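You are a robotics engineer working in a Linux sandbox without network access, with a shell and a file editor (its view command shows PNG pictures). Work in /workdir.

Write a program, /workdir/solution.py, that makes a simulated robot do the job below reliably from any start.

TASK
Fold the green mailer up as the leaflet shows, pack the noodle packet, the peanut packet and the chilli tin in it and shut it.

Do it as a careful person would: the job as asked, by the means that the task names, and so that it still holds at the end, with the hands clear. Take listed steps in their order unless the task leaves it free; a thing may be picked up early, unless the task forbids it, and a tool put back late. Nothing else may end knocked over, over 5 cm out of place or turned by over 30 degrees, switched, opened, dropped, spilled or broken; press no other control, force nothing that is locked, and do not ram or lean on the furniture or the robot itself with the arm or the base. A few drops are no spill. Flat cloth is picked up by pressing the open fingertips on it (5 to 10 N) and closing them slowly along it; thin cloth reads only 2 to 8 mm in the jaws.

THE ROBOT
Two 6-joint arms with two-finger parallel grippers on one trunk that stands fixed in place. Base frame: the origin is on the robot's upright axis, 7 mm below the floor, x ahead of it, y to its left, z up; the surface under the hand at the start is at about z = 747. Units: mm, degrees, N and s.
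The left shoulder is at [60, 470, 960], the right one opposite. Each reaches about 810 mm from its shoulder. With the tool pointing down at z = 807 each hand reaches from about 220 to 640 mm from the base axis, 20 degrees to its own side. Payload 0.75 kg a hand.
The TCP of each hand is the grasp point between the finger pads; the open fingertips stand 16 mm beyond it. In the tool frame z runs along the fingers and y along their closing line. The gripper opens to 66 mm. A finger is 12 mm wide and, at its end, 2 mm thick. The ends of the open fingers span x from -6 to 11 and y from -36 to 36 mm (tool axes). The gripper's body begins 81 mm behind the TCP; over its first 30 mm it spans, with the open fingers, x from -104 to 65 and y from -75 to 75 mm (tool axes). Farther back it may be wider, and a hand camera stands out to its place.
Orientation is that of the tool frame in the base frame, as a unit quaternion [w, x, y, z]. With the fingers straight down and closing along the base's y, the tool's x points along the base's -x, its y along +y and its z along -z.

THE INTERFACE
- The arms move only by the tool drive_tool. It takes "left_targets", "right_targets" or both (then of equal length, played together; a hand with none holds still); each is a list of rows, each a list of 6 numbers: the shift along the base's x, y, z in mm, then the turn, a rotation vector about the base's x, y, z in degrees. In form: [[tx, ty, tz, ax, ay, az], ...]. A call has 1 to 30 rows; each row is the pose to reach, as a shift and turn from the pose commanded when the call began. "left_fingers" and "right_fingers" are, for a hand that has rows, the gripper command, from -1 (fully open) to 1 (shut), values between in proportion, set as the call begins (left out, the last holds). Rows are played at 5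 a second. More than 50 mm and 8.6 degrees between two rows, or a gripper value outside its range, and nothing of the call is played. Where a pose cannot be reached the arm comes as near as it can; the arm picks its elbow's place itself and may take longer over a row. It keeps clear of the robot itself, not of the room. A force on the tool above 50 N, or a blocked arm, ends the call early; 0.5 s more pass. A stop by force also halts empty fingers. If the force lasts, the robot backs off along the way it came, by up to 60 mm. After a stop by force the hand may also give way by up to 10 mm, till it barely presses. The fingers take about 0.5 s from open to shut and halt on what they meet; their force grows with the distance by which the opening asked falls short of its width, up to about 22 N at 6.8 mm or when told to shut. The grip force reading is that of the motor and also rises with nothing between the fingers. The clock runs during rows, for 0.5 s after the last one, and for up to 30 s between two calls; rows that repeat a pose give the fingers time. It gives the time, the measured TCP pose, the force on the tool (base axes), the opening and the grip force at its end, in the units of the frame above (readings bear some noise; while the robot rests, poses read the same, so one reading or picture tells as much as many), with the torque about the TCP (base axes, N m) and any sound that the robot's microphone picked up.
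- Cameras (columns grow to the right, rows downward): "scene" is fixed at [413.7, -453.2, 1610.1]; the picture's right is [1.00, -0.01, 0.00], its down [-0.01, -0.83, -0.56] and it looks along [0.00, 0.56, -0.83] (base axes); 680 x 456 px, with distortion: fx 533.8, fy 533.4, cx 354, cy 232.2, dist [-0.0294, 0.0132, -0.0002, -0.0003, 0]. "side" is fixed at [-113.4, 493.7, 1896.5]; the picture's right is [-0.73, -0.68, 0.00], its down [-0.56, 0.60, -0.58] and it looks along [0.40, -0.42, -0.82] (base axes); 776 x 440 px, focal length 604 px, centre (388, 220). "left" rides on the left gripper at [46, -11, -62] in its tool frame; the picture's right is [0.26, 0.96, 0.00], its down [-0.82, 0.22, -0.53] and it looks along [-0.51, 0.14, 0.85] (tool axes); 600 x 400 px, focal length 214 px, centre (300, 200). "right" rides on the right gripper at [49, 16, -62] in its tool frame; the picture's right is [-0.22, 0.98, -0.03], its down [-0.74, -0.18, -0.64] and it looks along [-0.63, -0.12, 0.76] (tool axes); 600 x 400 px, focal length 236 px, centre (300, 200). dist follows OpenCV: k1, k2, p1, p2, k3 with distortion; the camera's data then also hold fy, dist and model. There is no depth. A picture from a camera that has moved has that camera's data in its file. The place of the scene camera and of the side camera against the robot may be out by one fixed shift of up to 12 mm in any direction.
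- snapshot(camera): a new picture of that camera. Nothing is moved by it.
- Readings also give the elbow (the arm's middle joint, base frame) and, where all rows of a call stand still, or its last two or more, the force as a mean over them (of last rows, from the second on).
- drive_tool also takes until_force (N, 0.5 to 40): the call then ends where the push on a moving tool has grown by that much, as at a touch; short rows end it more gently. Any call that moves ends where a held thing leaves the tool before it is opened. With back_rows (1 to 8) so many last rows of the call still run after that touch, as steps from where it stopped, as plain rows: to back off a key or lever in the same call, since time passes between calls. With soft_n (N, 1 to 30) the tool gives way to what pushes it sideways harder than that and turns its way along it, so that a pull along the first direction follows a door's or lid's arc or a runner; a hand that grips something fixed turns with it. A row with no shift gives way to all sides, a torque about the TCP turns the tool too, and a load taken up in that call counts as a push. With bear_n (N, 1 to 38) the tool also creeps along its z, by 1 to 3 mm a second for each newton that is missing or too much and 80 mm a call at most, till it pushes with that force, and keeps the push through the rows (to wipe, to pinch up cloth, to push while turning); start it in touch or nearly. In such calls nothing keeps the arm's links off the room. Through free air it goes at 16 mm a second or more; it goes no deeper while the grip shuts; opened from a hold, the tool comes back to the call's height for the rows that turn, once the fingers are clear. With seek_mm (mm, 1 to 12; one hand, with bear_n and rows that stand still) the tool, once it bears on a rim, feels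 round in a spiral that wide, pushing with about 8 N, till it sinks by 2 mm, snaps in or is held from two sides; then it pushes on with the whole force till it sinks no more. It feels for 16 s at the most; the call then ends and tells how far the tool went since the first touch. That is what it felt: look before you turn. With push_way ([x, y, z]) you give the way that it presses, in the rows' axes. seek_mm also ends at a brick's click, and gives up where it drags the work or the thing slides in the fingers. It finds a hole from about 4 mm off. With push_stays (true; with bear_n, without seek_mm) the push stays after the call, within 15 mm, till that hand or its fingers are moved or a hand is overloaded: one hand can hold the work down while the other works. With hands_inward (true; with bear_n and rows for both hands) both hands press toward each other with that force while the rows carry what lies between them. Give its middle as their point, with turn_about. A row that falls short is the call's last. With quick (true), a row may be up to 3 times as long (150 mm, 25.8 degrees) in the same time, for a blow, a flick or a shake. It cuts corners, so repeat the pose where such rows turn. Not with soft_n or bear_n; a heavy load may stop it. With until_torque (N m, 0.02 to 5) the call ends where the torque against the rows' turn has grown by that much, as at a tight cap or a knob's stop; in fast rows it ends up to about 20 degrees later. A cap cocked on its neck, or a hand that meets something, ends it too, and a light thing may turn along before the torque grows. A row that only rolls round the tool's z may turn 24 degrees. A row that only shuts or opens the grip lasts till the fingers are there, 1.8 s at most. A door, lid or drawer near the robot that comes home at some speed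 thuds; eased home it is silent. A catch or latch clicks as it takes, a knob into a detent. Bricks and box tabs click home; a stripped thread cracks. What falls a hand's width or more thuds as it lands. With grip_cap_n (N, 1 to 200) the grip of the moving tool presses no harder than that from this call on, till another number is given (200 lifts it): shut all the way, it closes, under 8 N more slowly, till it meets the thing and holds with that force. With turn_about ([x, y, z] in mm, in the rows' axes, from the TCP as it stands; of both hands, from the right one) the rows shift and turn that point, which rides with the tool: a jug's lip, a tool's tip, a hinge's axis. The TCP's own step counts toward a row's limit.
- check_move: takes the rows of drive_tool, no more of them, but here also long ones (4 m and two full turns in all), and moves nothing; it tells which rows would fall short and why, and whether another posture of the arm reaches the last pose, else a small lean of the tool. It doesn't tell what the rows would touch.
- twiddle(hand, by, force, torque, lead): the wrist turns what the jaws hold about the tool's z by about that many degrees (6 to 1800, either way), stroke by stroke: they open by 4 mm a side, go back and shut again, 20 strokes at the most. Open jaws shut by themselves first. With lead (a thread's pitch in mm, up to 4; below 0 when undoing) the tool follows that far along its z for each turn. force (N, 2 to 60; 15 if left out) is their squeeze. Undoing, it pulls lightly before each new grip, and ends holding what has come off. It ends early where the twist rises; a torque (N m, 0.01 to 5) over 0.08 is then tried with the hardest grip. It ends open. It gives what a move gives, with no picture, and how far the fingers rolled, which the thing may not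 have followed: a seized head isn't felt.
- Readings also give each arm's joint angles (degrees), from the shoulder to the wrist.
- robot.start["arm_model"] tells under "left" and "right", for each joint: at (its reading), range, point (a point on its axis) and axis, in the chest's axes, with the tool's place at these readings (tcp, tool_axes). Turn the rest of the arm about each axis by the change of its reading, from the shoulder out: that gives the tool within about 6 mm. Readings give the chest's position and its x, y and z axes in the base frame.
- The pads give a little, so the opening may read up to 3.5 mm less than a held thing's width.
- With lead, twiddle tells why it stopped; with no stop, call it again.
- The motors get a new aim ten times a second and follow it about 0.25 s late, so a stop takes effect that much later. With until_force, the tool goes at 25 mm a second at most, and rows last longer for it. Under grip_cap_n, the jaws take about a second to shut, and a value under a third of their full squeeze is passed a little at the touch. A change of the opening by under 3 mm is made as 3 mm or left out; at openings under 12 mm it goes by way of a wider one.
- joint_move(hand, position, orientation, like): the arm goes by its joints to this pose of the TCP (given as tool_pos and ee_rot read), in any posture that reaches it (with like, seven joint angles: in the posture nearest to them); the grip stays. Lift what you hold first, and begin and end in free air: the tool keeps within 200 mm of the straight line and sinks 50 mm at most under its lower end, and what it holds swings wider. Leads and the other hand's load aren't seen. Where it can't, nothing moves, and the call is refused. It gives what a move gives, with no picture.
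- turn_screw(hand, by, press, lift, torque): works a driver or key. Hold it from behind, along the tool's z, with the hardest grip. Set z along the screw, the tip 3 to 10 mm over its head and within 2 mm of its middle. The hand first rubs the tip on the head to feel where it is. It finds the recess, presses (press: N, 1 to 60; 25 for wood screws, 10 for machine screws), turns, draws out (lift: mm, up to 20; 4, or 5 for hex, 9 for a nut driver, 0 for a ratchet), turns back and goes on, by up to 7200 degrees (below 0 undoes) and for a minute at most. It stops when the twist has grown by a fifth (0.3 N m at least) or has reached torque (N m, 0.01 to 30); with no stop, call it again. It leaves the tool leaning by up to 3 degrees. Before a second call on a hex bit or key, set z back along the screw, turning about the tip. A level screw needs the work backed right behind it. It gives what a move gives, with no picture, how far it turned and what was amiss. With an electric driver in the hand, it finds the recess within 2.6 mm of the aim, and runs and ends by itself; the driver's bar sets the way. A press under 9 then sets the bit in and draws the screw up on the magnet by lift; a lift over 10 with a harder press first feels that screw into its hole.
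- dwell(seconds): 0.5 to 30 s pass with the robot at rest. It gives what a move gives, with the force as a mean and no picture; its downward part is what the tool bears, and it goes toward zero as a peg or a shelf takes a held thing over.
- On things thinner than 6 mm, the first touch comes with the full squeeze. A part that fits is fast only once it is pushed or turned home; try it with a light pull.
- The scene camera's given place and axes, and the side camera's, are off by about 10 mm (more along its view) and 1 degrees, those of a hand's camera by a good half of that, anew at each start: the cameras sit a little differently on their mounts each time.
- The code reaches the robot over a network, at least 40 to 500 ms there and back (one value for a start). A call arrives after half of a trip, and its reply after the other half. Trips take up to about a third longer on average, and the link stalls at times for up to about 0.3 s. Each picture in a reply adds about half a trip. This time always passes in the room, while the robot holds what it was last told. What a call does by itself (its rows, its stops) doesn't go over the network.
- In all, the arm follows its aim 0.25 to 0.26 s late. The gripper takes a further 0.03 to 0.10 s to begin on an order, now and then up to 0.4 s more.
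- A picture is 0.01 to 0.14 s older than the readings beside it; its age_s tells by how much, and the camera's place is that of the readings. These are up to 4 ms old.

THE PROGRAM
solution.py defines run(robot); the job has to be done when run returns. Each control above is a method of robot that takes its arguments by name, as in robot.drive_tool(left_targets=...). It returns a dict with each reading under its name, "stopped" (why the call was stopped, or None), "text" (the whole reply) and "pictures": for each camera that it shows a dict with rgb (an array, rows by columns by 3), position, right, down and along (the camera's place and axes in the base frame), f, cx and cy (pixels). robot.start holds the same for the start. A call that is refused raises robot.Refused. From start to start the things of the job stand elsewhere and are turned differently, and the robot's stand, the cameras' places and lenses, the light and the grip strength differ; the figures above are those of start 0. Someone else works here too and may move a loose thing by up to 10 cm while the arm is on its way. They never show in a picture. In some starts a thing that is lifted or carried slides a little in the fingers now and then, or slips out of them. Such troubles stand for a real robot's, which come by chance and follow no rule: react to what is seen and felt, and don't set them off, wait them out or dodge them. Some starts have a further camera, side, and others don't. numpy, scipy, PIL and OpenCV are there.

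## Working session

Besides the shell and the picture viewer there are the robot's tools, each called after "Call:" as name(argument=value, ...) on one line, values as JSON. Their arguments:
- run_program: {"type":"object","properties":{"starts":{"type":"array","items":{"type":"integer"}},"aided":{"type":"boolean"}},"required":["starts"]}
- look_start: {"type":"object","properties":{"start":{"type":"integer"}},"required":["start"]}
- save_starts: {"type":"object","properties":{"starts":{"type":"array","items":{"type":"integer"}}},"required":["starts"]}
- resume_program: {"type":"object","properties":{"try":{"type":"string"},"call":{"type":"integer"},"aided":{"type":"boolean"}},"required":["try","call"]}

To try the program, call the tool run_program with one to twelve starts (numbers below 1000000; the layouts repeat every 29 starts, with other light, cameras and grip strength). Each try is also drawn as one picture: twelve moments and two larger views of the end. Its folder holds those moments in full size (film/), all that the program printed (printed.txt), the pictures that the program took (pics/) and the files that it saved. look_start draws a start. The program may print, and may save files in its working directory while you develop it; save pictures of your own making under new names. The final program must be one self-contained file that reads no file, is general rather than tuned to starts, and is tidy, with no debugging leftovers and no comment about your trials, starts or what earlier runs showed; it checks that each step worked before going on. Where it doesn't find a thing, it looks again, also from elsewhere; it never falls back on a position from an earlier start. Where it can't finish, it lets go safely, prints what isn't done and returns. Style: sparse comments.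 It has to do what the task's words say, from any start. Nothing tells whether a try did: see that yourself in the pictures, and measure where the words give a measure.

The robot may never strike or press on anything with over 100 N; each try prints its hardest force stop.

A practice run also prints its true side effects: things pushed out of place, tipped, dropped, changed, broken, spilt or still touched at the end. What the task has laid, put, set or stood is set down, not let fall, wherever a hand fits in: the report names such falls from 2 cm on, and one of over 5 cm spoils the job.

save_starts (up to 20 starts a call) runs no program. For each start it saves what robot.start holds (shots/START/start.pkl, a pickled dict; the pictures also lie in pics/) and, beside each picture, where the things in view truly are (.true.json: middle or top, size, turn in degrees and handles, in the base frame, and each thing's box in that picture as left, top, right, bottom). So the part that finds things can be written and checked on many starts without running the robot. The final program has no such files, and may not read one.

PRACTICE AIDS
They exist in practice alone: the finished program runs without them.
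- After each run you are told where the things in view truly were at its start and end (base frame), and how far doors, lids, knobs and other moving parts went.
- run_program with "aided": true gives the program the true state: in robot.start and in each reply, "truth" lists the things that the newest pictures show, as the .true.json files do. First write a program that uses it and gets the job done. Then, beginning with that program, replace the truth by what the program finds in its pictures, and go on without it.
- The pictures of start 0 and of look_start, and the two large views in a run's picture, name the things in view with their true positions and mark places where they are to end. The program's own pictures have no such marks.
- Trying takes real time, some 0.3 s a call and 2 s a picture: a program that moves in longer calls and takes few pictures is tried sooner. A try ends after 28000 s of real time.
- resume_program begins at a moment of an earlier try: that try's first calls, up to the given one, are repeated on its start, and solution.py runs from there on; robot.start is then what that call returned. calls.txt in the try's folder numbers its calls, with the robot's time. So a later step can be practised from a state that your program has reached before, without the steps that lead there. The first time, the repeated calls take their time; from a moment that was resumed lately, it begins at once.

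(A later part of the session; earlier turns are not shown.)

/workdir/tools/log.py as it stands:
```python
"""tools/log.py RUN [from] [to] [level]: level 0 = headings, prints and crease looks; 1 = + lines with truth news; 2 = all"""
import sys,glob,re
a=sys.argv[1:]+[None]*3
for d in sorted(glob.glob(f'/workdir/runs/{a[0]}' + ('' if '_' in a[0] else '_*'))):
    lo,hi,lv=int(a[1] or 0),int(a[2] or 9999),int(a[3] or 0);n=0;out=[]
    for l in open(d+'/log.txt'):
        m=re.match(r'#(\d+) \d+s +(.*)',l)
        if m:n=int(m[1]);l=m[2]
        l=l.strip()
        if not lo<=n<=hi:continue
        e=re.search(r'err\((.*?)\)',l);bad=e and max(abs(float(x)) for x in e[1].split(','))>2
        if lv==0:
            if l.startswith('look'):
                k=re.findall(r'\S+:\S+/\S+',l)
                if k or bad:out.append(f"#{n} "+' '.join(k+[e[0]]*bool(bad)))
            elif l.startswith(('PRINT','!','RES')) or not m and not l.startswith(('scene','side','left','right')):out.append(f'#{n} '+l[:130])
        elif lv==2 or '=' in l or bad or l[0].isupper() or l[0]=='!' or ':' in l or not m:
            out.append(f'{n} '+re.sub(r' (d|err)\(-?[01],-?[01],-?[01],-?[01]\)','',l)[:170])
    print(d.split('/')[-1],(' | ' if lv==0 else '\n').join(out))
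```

Call:
resume_program(try="106_start12", call=150, aided=true)

```text
start 12: the program ran to its end; ended at 479 s after 177 calls; force stops 3, the hardest at 59 N; side effects: kit box is still touched; kit box right back ear is still touched; picture: runs/122_start12/film.png
truly, at the start (base frame, mm): green mailer middle [331.0, -129.0, 747.0], turned -90.0 degrees; noodle packet middle [297.0, 224.0, 764.0], turned 72.0 degrees; green mailer inside top [335.0, -129.0, 749.0], turned -90.0 degrees; peanut packet middle [385.0, 182.0, 763.0], turned -5.0 degrees; chilli tin middle [452.0, 210.0, 763.0], turned -78.0 degrees; green mailer front wall middle [243.0, -129.0, 747.0], turned to 0.0 degrees (shut 90.0, open 0.0); green mailer back wall middle [419.0, -128.0, 747.0], turned to -0.0 degrees (shut 90.0, open 0.0); small goods board middle [379.0, 206.0, 750.0], turned -99.0 degrees; green mailer left outer wall middle [330.0, -4.0, 747.0], turned to -0.0 degrees (shut 90.0, open 0.0); green mailer left front ear middle [244.0, -14.0, 747.0], turned to -0.0 degrees (shut 90.0, open 0.0); green mailer left back ear middle [417.0, -13.0, 747.0], turned to 0.0 degrees (shut 90.0, open 0.0); green mailer left wall top middle [330.0, 31.0, 747.0], turned to 0.0 degrees (shut 90.0, open 0.0); green mailer right outer wall middle [331.0, -254.0, 747.0], turned to -0.0 degrees (shut 90.0, open 0.0); green mailer right front ear middle [245.0, -244.0, 747.0], turned to -0.0 degrees (shut 90.0, open 0.0); green mailer right back ear middle [418.0, -243.0, 747.0], turned to 0.0 degrees (shut 90.0, open 0.0); green mailer left inner wall middle [330.0, 66.0, 747.0], turned to 0.0 degrees (shut 90.0, open 0.0)
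truly, at the end (base frame, mm): green mailer middle [376.0, -176.0, 748.0], turned -83.0 degrees; noodle packet middle [297.0, 224.0, 764.0], turned 72.0 degrees; green mailer inside top [380.0, -176.0, 749.0], turned -83.0 degrees; peanut packet middle [385.0, 182.0, 763.0], turned -5.0 degrees; chilli tin middle [452.0, 210.0, 763.0], turned -78.0 degrees; green mailer right outer wall middle [391.0, -300.0, 748.0], turned to 0.1 degrees (shut 90.0, open 0.0); green mailer right back ear middle [420.0, -262.0, 779.0], turned to 89.5 degrees (shut 90.0, open 0.0); green mailer right front ear middle [346.0, -270.0, 783.0], turned to 89.7 degrees (shut 90.0, open 0.0); green mailer right wall top middle [395.0, -335.0, 748.0], turned to 0.0 degrees (shut 90.0, open 0.0); green mailer right inner wall middle [399.0, -369.0, 748.0], turned to 0.0 degrees (shut 90.0, open 0.0); green mailer front wall middle [312.0, -184.0, 777.0], turned to 73.8 degrees (shut 90.0, open 0.0); green mailer back wall middle [435.0, -170.0, 779.0], turned to 86.2 degrees (shut 90.0, open 0.0); green mailer right lid wing middle [451.0, -274.0, 866.0], turned to 3.8 degrees (shut 90.0, open 0.0); green mailer lid middle [441.0, -169.0, 865.0], turned to -0.4 degrees (shut 90.0, open 0.0); green mailer left back ear middle [400.0, -88.0, 779.0], turned to 101.4 degrees (shut 90.0, open 0.0); green mailer left front ear middle [323.0, -84.0, 783.0], turned to 71.5 degrees (shut 90.0, open 0.0)
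truly, parts that move: green mailer front wall turns from 90 (shut) to 0 (open) degrees: 0 at the start, 0 to 88.7 on the way, 73.8 at the end; green mailer back wall turns from 90 (shut) to 0 (open) degrees: -0 at the start, -0 to 87.6 on the way, 86.2 at the end; green mailer left outer wall turns from 90 (shut) to 0 (open) degrees: -0 at the start, -0 to 0.3 on the way, 0 at the end; green mailer left front ear turns from 90 (shut) to 0 (open) degrees: -0 at the start, -10.1 to 130 on the way, 71.5 at the end; green mailer left back ear turns from 90 (shut) to 0 (open) degrees: 0 at the start, -28.8 to 172 on the way, 101.4 at the end; green mailer left wall top turns from 90 (shut) to 0 (open) degrees: 0 at the start, 0 to 0.3 on the way, 0 at the end; green mailer right outer wall turns from 90 (shut) to 0 (open) degrees: -0 at the start, -0 to 0.2 on the way, 0.1 at the end; green mailer right front ear turns from 90 (shut) to 0 (open) degrees: -0 at the start, -0.9 to 172 on the way, 89.7 at the end
folding the left back ear: stopped in row 11 (right hand): the force on the tool passed its limit at 57 N (the readings are from after the stop); the 
folding the left back ear: stopped in row 11 (right hand): the force on the tool passed its limit at 59 N (the readings are from after the stop); the 
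folding the left back ear: stopped in row 11 (right hand): the force on the tool passed its limit at 58 N (the readings are from after the stop); the 
folding the left back ear: the mailer does not look as it should
folding the left back ear: the mailer does not look as it should
folding the left back ear: the mailer does not look as it should
folding the left back ear: the mailer does not look as it should
STUCK step 3: the left back ear does not stay folded
marks 0:0 1:48 2:97 3:150 sim 478 real 409
```

```bash
cd /workdir && python3 tools/log.py 122 0 9999 1 | cut -c1-130| tail -94
```

```text
122_start12 150 STEP 3 folding the ears in
150 CREASE right back ear
153 r(92,-135,11) e(9,-15,2) L(-2,5,-1) w0 Rbe=-18
154 r(30,-66,18) e(-1,-2,-1) L(-3,-1,0) w0 Rbe=136
155 r(36,-165,30) e(-1,0,1) L(-1,-1,3) w0 Rbe=75
159 look (374,-158,748,3) Rbe:72/75
159 CREASE right front ear
161 r(-82,-121,9) e(0,-1,-0) L(0,0,2) w0 Rfe=7
162 r(-28,-66,17) e(2,-2,0) L(-2,-1,2) w0 front=74 Rfe=134
163 r(-36,-165,28) e(0,0,0) L(-1,-1,-1) w0 Rfe=74
167 look (374,-159,748,3) Rfe:72/74
167 CREASE right back ear
169 r(65,-75,45) e(1,-1,0) L(-1,0,1) w40 back=73 Rbe=126
170 r(58,-74,46) e(2,0,1) L(-2,-1,1) w4 back=88 Rbe=172
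171 r(51,-150,47) e(-1,0,1) L(-1,0,-1) w48 Rbe=92
175 CREASE right front ear
180 go5 r(-62,-149,45) e(0,1,0) L(-1,-2,2) w48 back=78
181 r(-60,-75,47) e(2,-1,1) L(0,1,-1) w40 Rfe=122
182 r(-56,-75,45) e(0,-1,0) L(-1,0,2) w4 front=89 Rfe=172
183 r(-53,-149,46) e(0,1,0) L(0,-2,2) w48 Rfe=93
187 CREASE left back ear
187 PLACE (398,-175,748,10)
191 go2 l(-6,598,213) e(0,0,1) L(-3,1,2) w40 front=76
195 !  stopped in row 11 (right hand): the force on the tool passed its limit at 57 N (the readings are from after the stop); the 
195 PRINT folding the left back ear: stopped in row 11 (right hand): the force on the tool passed its limit at 57 N (the readings 
201 look (375,-159,748,3) d(1,-2,0,0) Lbe:-14/-14
201 PLACE (407,-180,748,13)
204 !  stopped in row 11 (right hand): the force on the tool passed its limit at 59 N (the readings are from after the stop); the 
204 PRINT folding the left back ear: stopped in row 11 (right hand): the force on the tool passed its limit at 59 N (the readings 
209 look (375,-159,748,3) Lbe:-14/-14
209 PLACE (421,-181,748,18)
211 !  stopped in row 11 (right hand): the force on the tool passed its limit at 58 N (the readings are from after the stop); the 
211 PRINT folding the left back ear: stopped in row 11 (right hand): the force on the tool passed its limit at 58 N (the readings 
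216 look (375,-160,748,3) Lbe:-14/-14
216 PLACE (384,-174,748,6)
219 l(-49,223,68) e(-1,1,-2) L(0,0,1) w0 M=374,-176,747,6,0
229 r(9,-90,6) e(0,0,1) L(9,4,-7) w2 M=378,-176,748,6,0 back=85 Rfe=90 Rbe=89
237 l(96,128,17) e(15,8,4) L(-1,-3,-3) w0 Lbe=-29
238 l(27,64,14) e(0,0,1) L(2,-4,-2) w0 Lbe=138
239 l(35,164,25) e(1,-1,-0) L(2,-4,-3) w0 Lbe=76
245 look (382,-176,748,6) err(0,-2,-1,-0) Lbe:73/76
245 CREASE left front ear
248 l(-86,119,12) e(-4,-1,3) L(3,-6,-3) w0 front=79 Lfe=2
249 l(-25,66,18) e(5,2,2) L(-1,-1,0) w0 front=74 Lfe=130
250 l(-36,164,27) e(0,-1,-0) L(-4,9,3) w0 Lfe=72
255 look (382,-175,748,6) Lfe:71/72
255 CREASE left back ear
260 l(52,74,47) e(-1,0,2) L(2,-3,-1) w40 Lbe=124
261 l(59,74,46) e(3,0,1) L(-4,8,4) w4 Lbe=172
262 l(53,150,45) e(0,0,-0) L(-1,2,0) w48 Lbe=92
262 PRINT folding the left back ear: the mailer does not look as it should
274 look (382,-175,748,6) Lbe:87/92
278 l(53,74,48) e(-1,0,2) L(2,-3,1) w40 Lbe=125
279 l(59,74,48) e(3,0,3) L(0,-2,-1) w4 Lbe=172
280 l(53,149,46) e(1,-1,0) L(-1,2,0) w48 Lbe=97
280 PRINT folding the left back ear: the mailer does not look as it should
292 look (381,-175,748,6) Lbe:88/97
296 l(53,73,48) e(0,-1,3) L(2,-4,-1) w40 Lbe=127
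297 l(59,74,48) e(2,0,3) L(-6,12,3) w4 Lbe=172
298 l(53,150,45) e(1,0,-1) L(-1,2,0) w48 Lbe=100
298 PRINT folding the left back ear: the mailer does not look as it should
310 look (381,-175,748,6) Lbe:95/100
314 l(53,74,47) e(-1,0,2) L(4,-8,-1) w40 Lbe=126
315 l(59,74,47) e(3,0,2) L(-2,3,1) w4 M=376,-176,748,7,0 Lbe=172
316 l(54,150,46) e(2,0,-0) L(0,1,0) w48 Lbe=102
316 PRINT folding the left back ear: the mailer does not look as it should
327 look (381,-175,748,7) Lbe:87/101
327 PRINT STUCK step 3: the left back ear does not stay folded
327 PRINT marks 0:0 1:48 2:97 3:150 sim 478 real 409
```

```bash
cd /workdir && wc -l src/*.py && cat src/1_arms.py src/2_model.py
```

```text
  317 src/1_arms.py
  138 src/2_model.py
  223 src/3_sight.py
  272 src/4_moves.py
  239 src/5_cell.py
  324 src/6_job.py
 1513 total
"""Folds the green mailer, packs the three goods in it and shuts it.

Units are mm, degrees and N. The mailer's frame has its origin in the middle of the base panel,
u toward the lid and v to the left. A hand's pose is that of its shut fingertips.
"""
import re
from collections import namedtuple
from itertools import product

import cv2
import numpy as np
from scipy.spatial import cKDTree
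from scipy.spatial.distance import cdist
from scipy.spatial.transform import Rotation

X, Y, Z = np.eye(3)
U, V = X, Y
SIGN = {"left": 1, "right": -1}
OTHER = {"left": "right", "right": "left"}
Pose = namedtuple("Pose", "p R push", defaults=(np.zeros(6),))


class Stuck(Exception):
    """A step cannot go on."""


def sin(deg):
    return np.sin(np.radians(deg))


def cos(deg):
    return np.cos(np.radians(deg))


def atan2(y, x):
    return np.degrees(np.arctan2(y, x))


def norm(v):
    return np.linalg.norm(v, axis=-1)


def unit(v):
    return v / (norm(v)[..., None] + 1e-12)


def rot(axis, deg):
    x, y, z = axis
    K = np.array([[0, -z, y], [z, 0, -x], [-y, x, 0]], float)
    a = np.radians(deg)[..., None, None]
    return np.eye(3) + np.sin(a) * K + (1 - np.cos(a)) * (K @ K)


def turned(R, v):
    return (R @ np.asarray(v)[..., None])[..., 0]


def expm(deg):
    return rot(unit(deg), norm(deg))


def logm(R):
    return Rotation.from_matrix(R).as_rotvec(degrees=True)


def ori(azimuth, tilt, roll):
    """Fingers tilted from straight down toward an azimuth; at roll 0 they close on a level line."""
    return rot(Z, azimuth) @ rot(Y, -tilt) @ rot(Z, roll) @ np.diag([-1.0, 1, -1])


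def touch(point, R, finger=0, force=(0, 0, 0)):
    """The pose in which the fingertip that is `finger` mm along the closing line pushes on a point."""
    lever = R[:, 1] * finger
    return Pose(np.asarray(point, float) - lever, R, np.r_[force, np.cross(lever, force)])


def between(a, b, step, turn):
    w = logm(b.R @ a.R.T)
    n = int(max(1, np.ceil(norm(b.p - a.p) / step), np.ceil(norm(w) / turn)))
    return [Pose(a.p + (b.p - a.p) * k, expm(w * k) @ a.R, a.push + (b.push - a.push) * k)
            for k in np.arange(1, n + 1) / n]


# ---------------------------------------------------------------- arms

JOINTS = [0, 1, 3, 4, 5, 6]
TIP = np.array([3.5, 0.0, 15.5])
STIFFNESS = np.radians([70e3, 175e3, 240e3, 60e3, 135e3, 14e3])
FRICTION = np.array([0.26, 0.66, 0.42, 0.2, 0.15, 0.35])
SAG = np.array([[0, 3.6, 0, 0, 0, 0], [0, 1.45, 1.8, 0, 0, 0], [0, 0.9, 0.9, 2.6, 1.9, 0], [0, 0, 0, 0, 0, -1.8]])

# Balls (x, y, z, radius) about the TCP that cover a finger and the rest of the hand.
FINGER = np.array([(3.5, 1, 11, 5), (3.5, 2, 1, 8), (-2, 5, -12, 9), (9, 5, -12, 9), (-6, 10, -28, 12),
                   (13, 10, -28, 12), (-9, 15, -46, 16), (16, 15, -46, 16), (-7, 20, -65, 18), (14, 20, -65, 18)])
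PALM = np.array([(x, y, -88, 19) for x in (-9, 22) for y in range(-60, 61, 30)]
                + [(-92, 0, -108, 24), (-92, 0, -130, 24), (-70, 0, -108, 24), (-50, 0, -128, 26)]
                + [(0, 0, z, 38) for z in (-130, -165, -200)])


class Chain:
    """The kinematics of one arm; every method takes arrays of postures or poses too."""

    def __init__(self, start, side):
        model = start["arm_model"][side]
        origin = np.array(start["chest position"])
        self.at = np.array(model["at"])[JOINTS]
        self.low, self.high = np.array(model["range"])[JOINTS].T
        self.points = np.array(model["point"])[JOINTS] + origin
        self.axes = unit(np.array(model["axis"])[JOINTS])
        self.tcp = np.array(model["tcp"]) + origin
        self.R = Rotation.from_matrix(np.array(model["tool_axes"]).T).as_matrix()
        tcp, self.level, points, axes = self.fk(np.array([0, 0, 90.0, 0, 0, 0]))
        self.shoulder = points[1]
        self.upper, self.fore = points[2] - points[1], points[4] - points[2]
        self.length = norm(self.upper) + norm(self.fore)
        self.hand = (tcp - points[4]) @ self.level
        self.signs = np.sign(axes[range(6), [2, 1, 1, 0, 1, 0]])

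    def fk(self, q):
        """The TCP's place and axes, and a point on each joint's axis and its direction."""
        R, t = np.broadcast_to(np.eye(3), q.shape[:-1] + (3, 3)), np.zeros(3)
        points, axes = [], []
        for j, (point, axis) in enumerate(zip(self.points, self.axes)):
            points.append(R @ point + t)
            axes.append(R @ axis)
            R = R @ rot(axis, q[..., j] - self.at[j])
            t = points[-1] - R @ point
        return R @ self.tcp + t, R @ self.R, np.stack(points, -2), np.stack(axes, -2)

    def ik(self, p, R):
        """Both postures of the wrist, along the first axis."""
        w = p - R @ self.hand - self.shoulder
        a, b, c = norm(self.upper), norm(self.fore), norm(w)
        yaw, rise = atan2(w[..., 1], w[..., 0]), np.arcsin(w[..., 2] / c)
        upper = rise + np.arccos(np.clip((a * a + c * c - b * b) / (2 * a * c), -1, 1))
        fore = rise - np.arccos(np.clip((b * b + c * c - a * a) / (2 * b * c), -1, 1))
        lift = atan2(self.upper[2], self.upper[0]) - np.degrees(upper)
        pitch = atan2(self.fore[2], self.fore[0]) - np.degrees(fore)
        M = np.swapaxes(rot(Z, yaw) @ rot(Y, pitch), -1, -2) @ R @ self.level.T
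        bend = np.degrees(np.arccos(np.clip(M[..., 0, 0], -1, 1)))
        return self.signs * np.array([
            np.stack([yaw, lift, 90 + pitch - lift, atan2(s * M[..., 1, 0], -s * M[..., 2, 0]), s * bend,
                      atan2(s * M[..., 0, 1], s * M[..., 0, 2])], -1) for s in (1, -1)])


class Arm:
    """One arm with its joint offsets, sag, friction and give."""

    def __init__(self, start, side):
        self.side = side
        self.chain = Chain(start, side)
        self.offset = np.zeros(6)
        self.carried = np.zeros((0, 4))
        self.read(start)
        self.rest()
        p, R = self.chain.fk(self.q)[:2]
        self.lens = (np.array(start["pictures"][side]["position"]) - p) @ R

    def read(self, reply):
        rounded = np.array(reply[self.side + "_joint angles"])[JOINTS]
        p, _, points, axes = self.chain.fk(rounded)
        J = np.radians(np.cross(axes, p - points)).T
        self.q = rounded + J.T @ np.linalg.solve(J @ J.T + np.eye(3), reply[self.side + "_tool_pos"] - p)
        self.width = reply[self.side + "_width"]

    def rest(self):
        self.q_aim, self.q_cmd = self.q, self.q - self.sag(self.q)
        self.lead, self.push = np.zeros(6), np.zeros(6)

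    def sag(self, q):
        p, R, points, axes = self.chain.fk(q)
        links = [points[2] - points[1], points[4] - points[2], p - points[4], 100 * R[:, 0]]
        return np.sum(np.cross(links, -1e-3 * Z) @ axes.T * SAG, 0)

    def give(self, q, push):
        p, R, points, axes = self.chain.fk(q)
        return (np.cross(axes, p + R @ TIP - points) @ push[:3] + axes @ push[3:]) / STIFFNESS

    def load(self):
        """The force with which the hand pushes, from how far its joints trail their aims."""
        p, R, points, axes = self.chain.fk(self.q)
        lever = np.cross(axes, p + R @ TIP - points) / (STIFFNESS * FRICTION)[:, None]
        trail = self.q_aim + self.give(self.q_aim, self.push) - self.q
        return np.linalg.lstsq(lever, trail / FRICTION, rcond=None)[0]

    def tip_at(self, q):
        p, R = self.chain.fk(q + self.offset)[:2]
        return Pose(p + R @ TIP, R)

    def pose(self):
        return self.tip_at(self.q)

    def aim(self):
        return self.tip_at(self.q_aim)._replace(push=self.push)

    def postures(self, p, R):
        return self.chain.ik(p - R @ TIP, R) - self.offset

    def ease(self, p, R):
        """For each posture of the wrist, the joint path through the poses and its room to the joints' limits."""
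        q = np.unwrap(self.postures(p, R), period=360, axis=-2)
        room = np.minimum(q - self.chain.low, self.chain.high - q).min(-2)
        rolls = np.maximum(room[..., [3, 5]].min(-1), (12 - 1.5 * np.abs(q[..., 4]).min(-1)).clip(-10))
        reach = self.chain.length - norm(p - R @ (TIP + self.chain.hand) - self.chain.shoulder).max(-1)
        return q, np.minimum(np.minimum(rolls, reach / 2), room[..., [0, 1, 2, 4]].min(-1))

    def solve(self, pose, near):
        """The posture for a pose; at gimbal lock or a joint's limit the hand's direction gives way a little."""
        q, stiff, rest = near, np.full(6, 0.05), near
        for _ in range(6):
            p, R, points, axes = self.chain.fk(q + self.offset)
            tip, inside = p + R @ TIP, q.clip(self.chain.low + 1.5, self.chain.high - 1.5)
            stiff, rest = np.where(q == inside, stiff, 30), np.where(q == inside, rest, inside)
            J = np.vstack([np.radians(np.cross(axes, tip - points)).T, axes.T, np.diag(stiff)])
            error = np.r_[pose.p - tip, logm(pose.R @ R.T), stiff * (rest - q)]
            q = q + np.linalg.lstsq(J, error, rcond=None)[0].clip(-15, 15)
        if norm(error[:6]) > 9:
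            raise Stuck(f"the {self.side} hand does not reach {np.round(pose.p)}")
        return q

    def follow(self, poses):
        """The joint path through the poses that goes on from the present posture."""
        path = [(self.q_aim, self.push)]
        for pose in poses:
            path.append((self.solve(pose, path[-1][0]), pose.push))
        return path[1:]

    def commands(self, path):
        """Motor aims that lead each joint by its friction and hold it up against its sag."""
        out, lead = [], self.lead
        at = self.q_aim + self.give(self.q_aim, self.push) if self.push.any() else self.q
        for q, push in path:
            free = q + self.give(q, push)
            moves = np.abs(free - at) > 0.04
            lead, at = np.where(moves, np.sign(free - at), lead), np.where(moves, free, at)
            out.append((q, free - self.sag(q) + lead * FRICTION, lead, push))
        return out

    def balls(self, q, width=None):
        """Middles and radii of balls that cover the fingers, the hand, its load and the arm."""
        p, R, points, _ = self.chain.fk(q + self.offset)
        finger = FINGER + [0, (self.width if width is None else width) / 2, 0, 0]
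        hand = np.vstack([finger, finger * [1, -1, 1, 1], PALM, [*self.lens - 8 * Z, 25], self.carried])
        shares = np.linspace(0, 0.84, 6)[:, None]
        links = [points[..., [a], :] * (1 - shares) + points[..., [b], :] * shares for a, b in ((2, 4), (2, 1))]
        middles = [p[..., None, :] + hand[:, :3] @ np.swapaxes(R, -1, -2), links[0], links[1][..., 1:4, :]]
        return np.concatenate(middles, -2), np.r_[hand[:, 3], np.full(9, 48.0)]


class Body:
    """Drives both arms along joint paths."""

    def __init__(self, robot):
        self.robot = robot
        self.arms = {side: Arm(robot.start, side) for side in SIGN}
        self.clicks = 0

    def take(self, reply):
        self.clicks += str(reply.get("heard")).count("click")
        for arm in self.arms.values():
            arm.read(reply)
        return reply

    def swing(self, side, q, push=np.zeros(6)):
        """Goes to a posture on a straight line in joint space."""
        arm = self.arms[side]
        state = arm.commands([(q, push)])[0]
        p, R = arm.chain.fk(state[1])[:2]
        try:
            reply = self.take(self.robot.joint_move(
                hand=side, position=p.tolist(), like=np.insert(state[1], 2, 0).tolist(),
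                orientation=np.roll(Rotation.from_matrix(R).as_quat(), 1).tolist()))
        except self.robot.Refused as refusal:
            raise Stuck(f"the {side} arm refused a move: {refusal}") from None
        if reply["stopped"]:
            arm.rest()
            raise Stuck(f"the {side} arm met something")
        arm.q_aim, arm.q_cmd, arm.lead, arm.push = state

    def commanded(self, side, q=None):
        arm = self.arms[side]
        return Pose(*arm.chain.fk(arm.q_cmd if q is None else q)[:2])

    def rows(self, paths):
        count = max(map(len, paths.values()))
        plans = {s: self.arms[s].commands(path + path[-1:] * (count - len(path))) for s, path in paths.items()}
        rows, last = [], {s: self.commanded(s) for s in plans}
        for i in range(count):
            poses = {s: self.commanded(s, plans[s][i][1]) for s in plans}
            parts = {s: between(last[s], poses[s], 48, 8.4) for s in plans}
            for k in range(max(map(len, parts.values()))):
                rows.append({s: (part[min(k, len(part) - 1)], plans[s][i]) for s, part in parts.items()})
            last = poses
        return rows

    def play(self, paths, widths=None, cap=None):
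        """Plays joint paths, a row a point; the jaws go to `widths` with at most the force `cap`."""
        rows = self.rows(paths)
        args = {s + "_fingers": float(np.clip(1 - w / 33, -1, 1)) for s, w in (widths or {}).items()}
        if args:
            args["grip_cap_n"] = cap or 200
        while rows:
            for s in paths:
                start = self.commanded(s)
                args[s + "_targets"] = [np.r_[row[s][0].p - start.p, logm(row[s][0].R @ start.R.T)].tolist()
                                        for row in rows[:30]]
            reply = self.take(self.robot.drive_tool(**args))
            stopped = reply["stopped"] or "".join(reply[key] for key in reply if "out of reach" in key)
            played = int(re.findall(r"\d+|$", stopped)[0] or 1) if stopped else 30
            for s, (_, state) in rows[:played][-1].items():
                arm = self.arms[s]
                arm.q_aim, arm.q_cmd, arm.lead, arm.push = state
                if stopped:
                    arm.rest()
            if stopped and "left the tool" not in stopped:
                raise Stuck(stopped)
            rows, args = rows[played:] or (rows[-1:] if stopped else []), {}
# ---------------------------------------------------------------- the mailer and the room

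CARD = 3.2
HALF_U, HALF_V, WALL, LID = 56.5, 93.3, 63.0, 109.2
PLATFORM_X, PLATFORM_Z = 183, 839
LEAFLET_LEAN = 28
TABLE, BOARD, CLUTTER = 741, 8.5, 30
Panel = namedtuple("Panel", "parent pivot way outline")


def dieline():
    """Each panel with a point on its crease, the way it lies from there and its outline on the flat blank."""
    def across(half):
        return half + [(u, -v) for u, v in half[::-1]]

    panels = {
        "base": (None, 0, U, across([(-56.5, 93.3), (56.5, 93.3)])),
        "front": ("base", 56.5, -U, across([(-56.5, 90.5), (-119.4, 90.5), (-119.4, 11), (-111.6, 8), (-108.6, 2)])),
        "back": ("base", 56.5, U, across([(56.5, 90.5), (119.5, 90.5)])),
        "lid": ("back", 119.5, U, across([(119.5, 83), (229.7, 83)])),
        "tuck": ("lid", 228.7, U, across([(228.7, 77.4), (266, 77.4), (276.5, 74.2), (283, 67.7), (286.3, 58)])),
    }
    ear = [(59.5, 90), (58, 138), (61, 142.1), (101.3, 142.4), (115.9, 117), (117.4, 90)]
    wing = [(122, 82), (124, 93), (132.2, 106.8), (146.6, 121.3), (168.3, 136.1), (203.8, 136.1), (223, 82)]
    for side, s in SIGN.items():
        for name, parent, crease, outline in (
                ("outer", "base", 93.3, [(-58, 93.3), (-58, 157), (58, 157), (58, 93.3)]),
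                ("top", side + " outer", 156.3, [(-53.6, 156.3), (-53.6, 163.2), (53.6, 163.2), (53.6, 156.3)]),
                ("inner", side + " top", 163.2, [(-53.6, 163.2), (-50.7, 224.6), (50.7, 224.6), (53.6, 163.2)]),
                ("front ear", "front", 90, [(-u, v) for u, v in ear]),
                ("back ear", "back", 90, ear),
                ("wing", "lid", 82, wing)):
            panels[f"{side} {name}"] = (parent, crease, s * V, [(u, s * v) for u, v in outline])
    return {name: Panel(parent, crease * way, way, np.c_[outline, np.zeros(len(outline))])
            for name, (parent, crease, way, outline) in panels.items()}


PANELS = dieline()
STATE = ["x", "y", "z", "yaw"] + list(PANELS)[1:]


def lineage(name):
    return [name] + lineage(PANELS[name].parent) if name else STATE[:4]


def edge_samples():
    """Points along the panels' edges: the panel's number, the place, the edge's direction and its outward normal."""
    rows = []
    for i, panel in enumerate(PANELS.values()):
        ends = np.roll(panel.outline, -1, 0)
        up = unit(np.cross(panel.outline, ends).sum(0))
        for a, b in zip(panel.outline, ends):
            n = max(1, int(norm(b - a) / 5))
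            rows += [np.r_[i, a + (b - a) * (k + 0.5) / n, unit(b - a), np.cross(unit(b - a), up)] for k in range(n)]
    rows = np.array(rows)
    return rows[:, 0].astype(int), rows[:, 1:4], rows[:, 4:7], rows[:, 7:]


def face_samples():
    rows = []
    for i, panel in enumerate(PANELS.values()):
        outline = panel.outline[:, :2].astype(np.float32)
        grid = product(*(np.arange(a + 5, b, 10.0) for a, b in zip(outline.min(0), outline.max(0))))
        rows += [(i, u, v, 0) for u, v in grid if cv2.pointPolygonTest(outline, (float(u), float(v)), False) > 0]
    rows = np.array(rows)
    return np.r_[rows[:, 0].astype(int), EDGE_PANEL[::2]], np.r_[rows[:, 1:], EDGE_POINT[::2]]


EDGE_PANEL, EDGE_POINT, EDGE_ALONG, EDGE_OUT = edge_samples()
FACE_PANEL, FACE_POINT = face_samples()
MOVED_BY = np.array([[key in lineage(name) for key in STATE] for name in PANELS])


def twist(axis, point):
    """The motion of one degree about a line."""
    return np.radians(np.concatenate([axis, np.cross(point, axis)], -1))


def slide(way):
    return np.concatenate([0 * way, way], -1)


class Mailer:
    """Where the mailer is and how far each crease is folded."""

    def __init__(self, state):
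        self.state = np.r_[state, np.zeros(len(STATE) - len(state))]

    def __getitem__(self, key):
        return self.state[STATE.index(key)]

    def __setitem__(self, key, value):
        self.state[STATE.index(key)] = value

    def fold(self, side, angles):
        for name, angle in angles.items():
            self[f"{side} {name}"] = angle

    def local(self):
        return Mailer(np.r_[0, 0, 0, 0, self.state[4:]])

    def to_base(self, pose):
        R = rot(Z, self["yaw"])
        return Pose(pose.p @ R.T + self.state[:3], R @ pose.R, np.r_[R @ pose.push[:3], R @ pose.push[3:]])

    def from_base(self, pose):
        R = rot(Z, -self["yaw"])
        return Pose(R @ (pose.p - self.state[:3]), R @ pose.R, np.r_[R @ pose.push[:3], R @ pose.push[3:]])

    def frames(self):
        """For each panel the turn and shift that take the flat blank to the base frame."""
        frames = {"base": (rot(Z, self["yaw"]), self.state[:3])}
        for name, angle in zip(STATE[4:], self.state[4:]):
            parent, pivot, way, _ = PANELS[name]
            R, t = frames[parent]
            folded = R @ rot((way[1], -way[0], 0), angle)
            frames[name] = (folded, t + (R - folded) @ pivot)
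        return [np.array(part) for part in zip(*frames.values())]

    def twists(self):
        """How each entry of the state moves the panels that hang on it."""
        R, t = self.frames()
        pivots, ways = (np.array([panel[k] for panel in PANELS.values()]) for k in (1, 2))
        creases = twist(turned(R, np.cross(ways, Z)), turned(R, pivots) + t)
        return np.vstack([slide(np.eye(3)), twist(Z, self.state[:3]), creases[1:]])

    def cloud(self):
        R, t = self.frames()
        return turned(R[FACE_PANEL], FACE_POINT) + t[FACE_PANEL]


class Block(namedtuple("Block", "middle R half")):
    def distance(self, points):
        out = np.abs((points - self.middle) @ self.R) - self.half
        return norm(np.maximum(out, 0)) + np.minimum(out.max(-1), 0)


PLATFORM = Block(np.array([PLATFORM_X - 300, 0, PLATFORM_Z - 30]), np.eye(3), np.array([300, 700, 30]))
```

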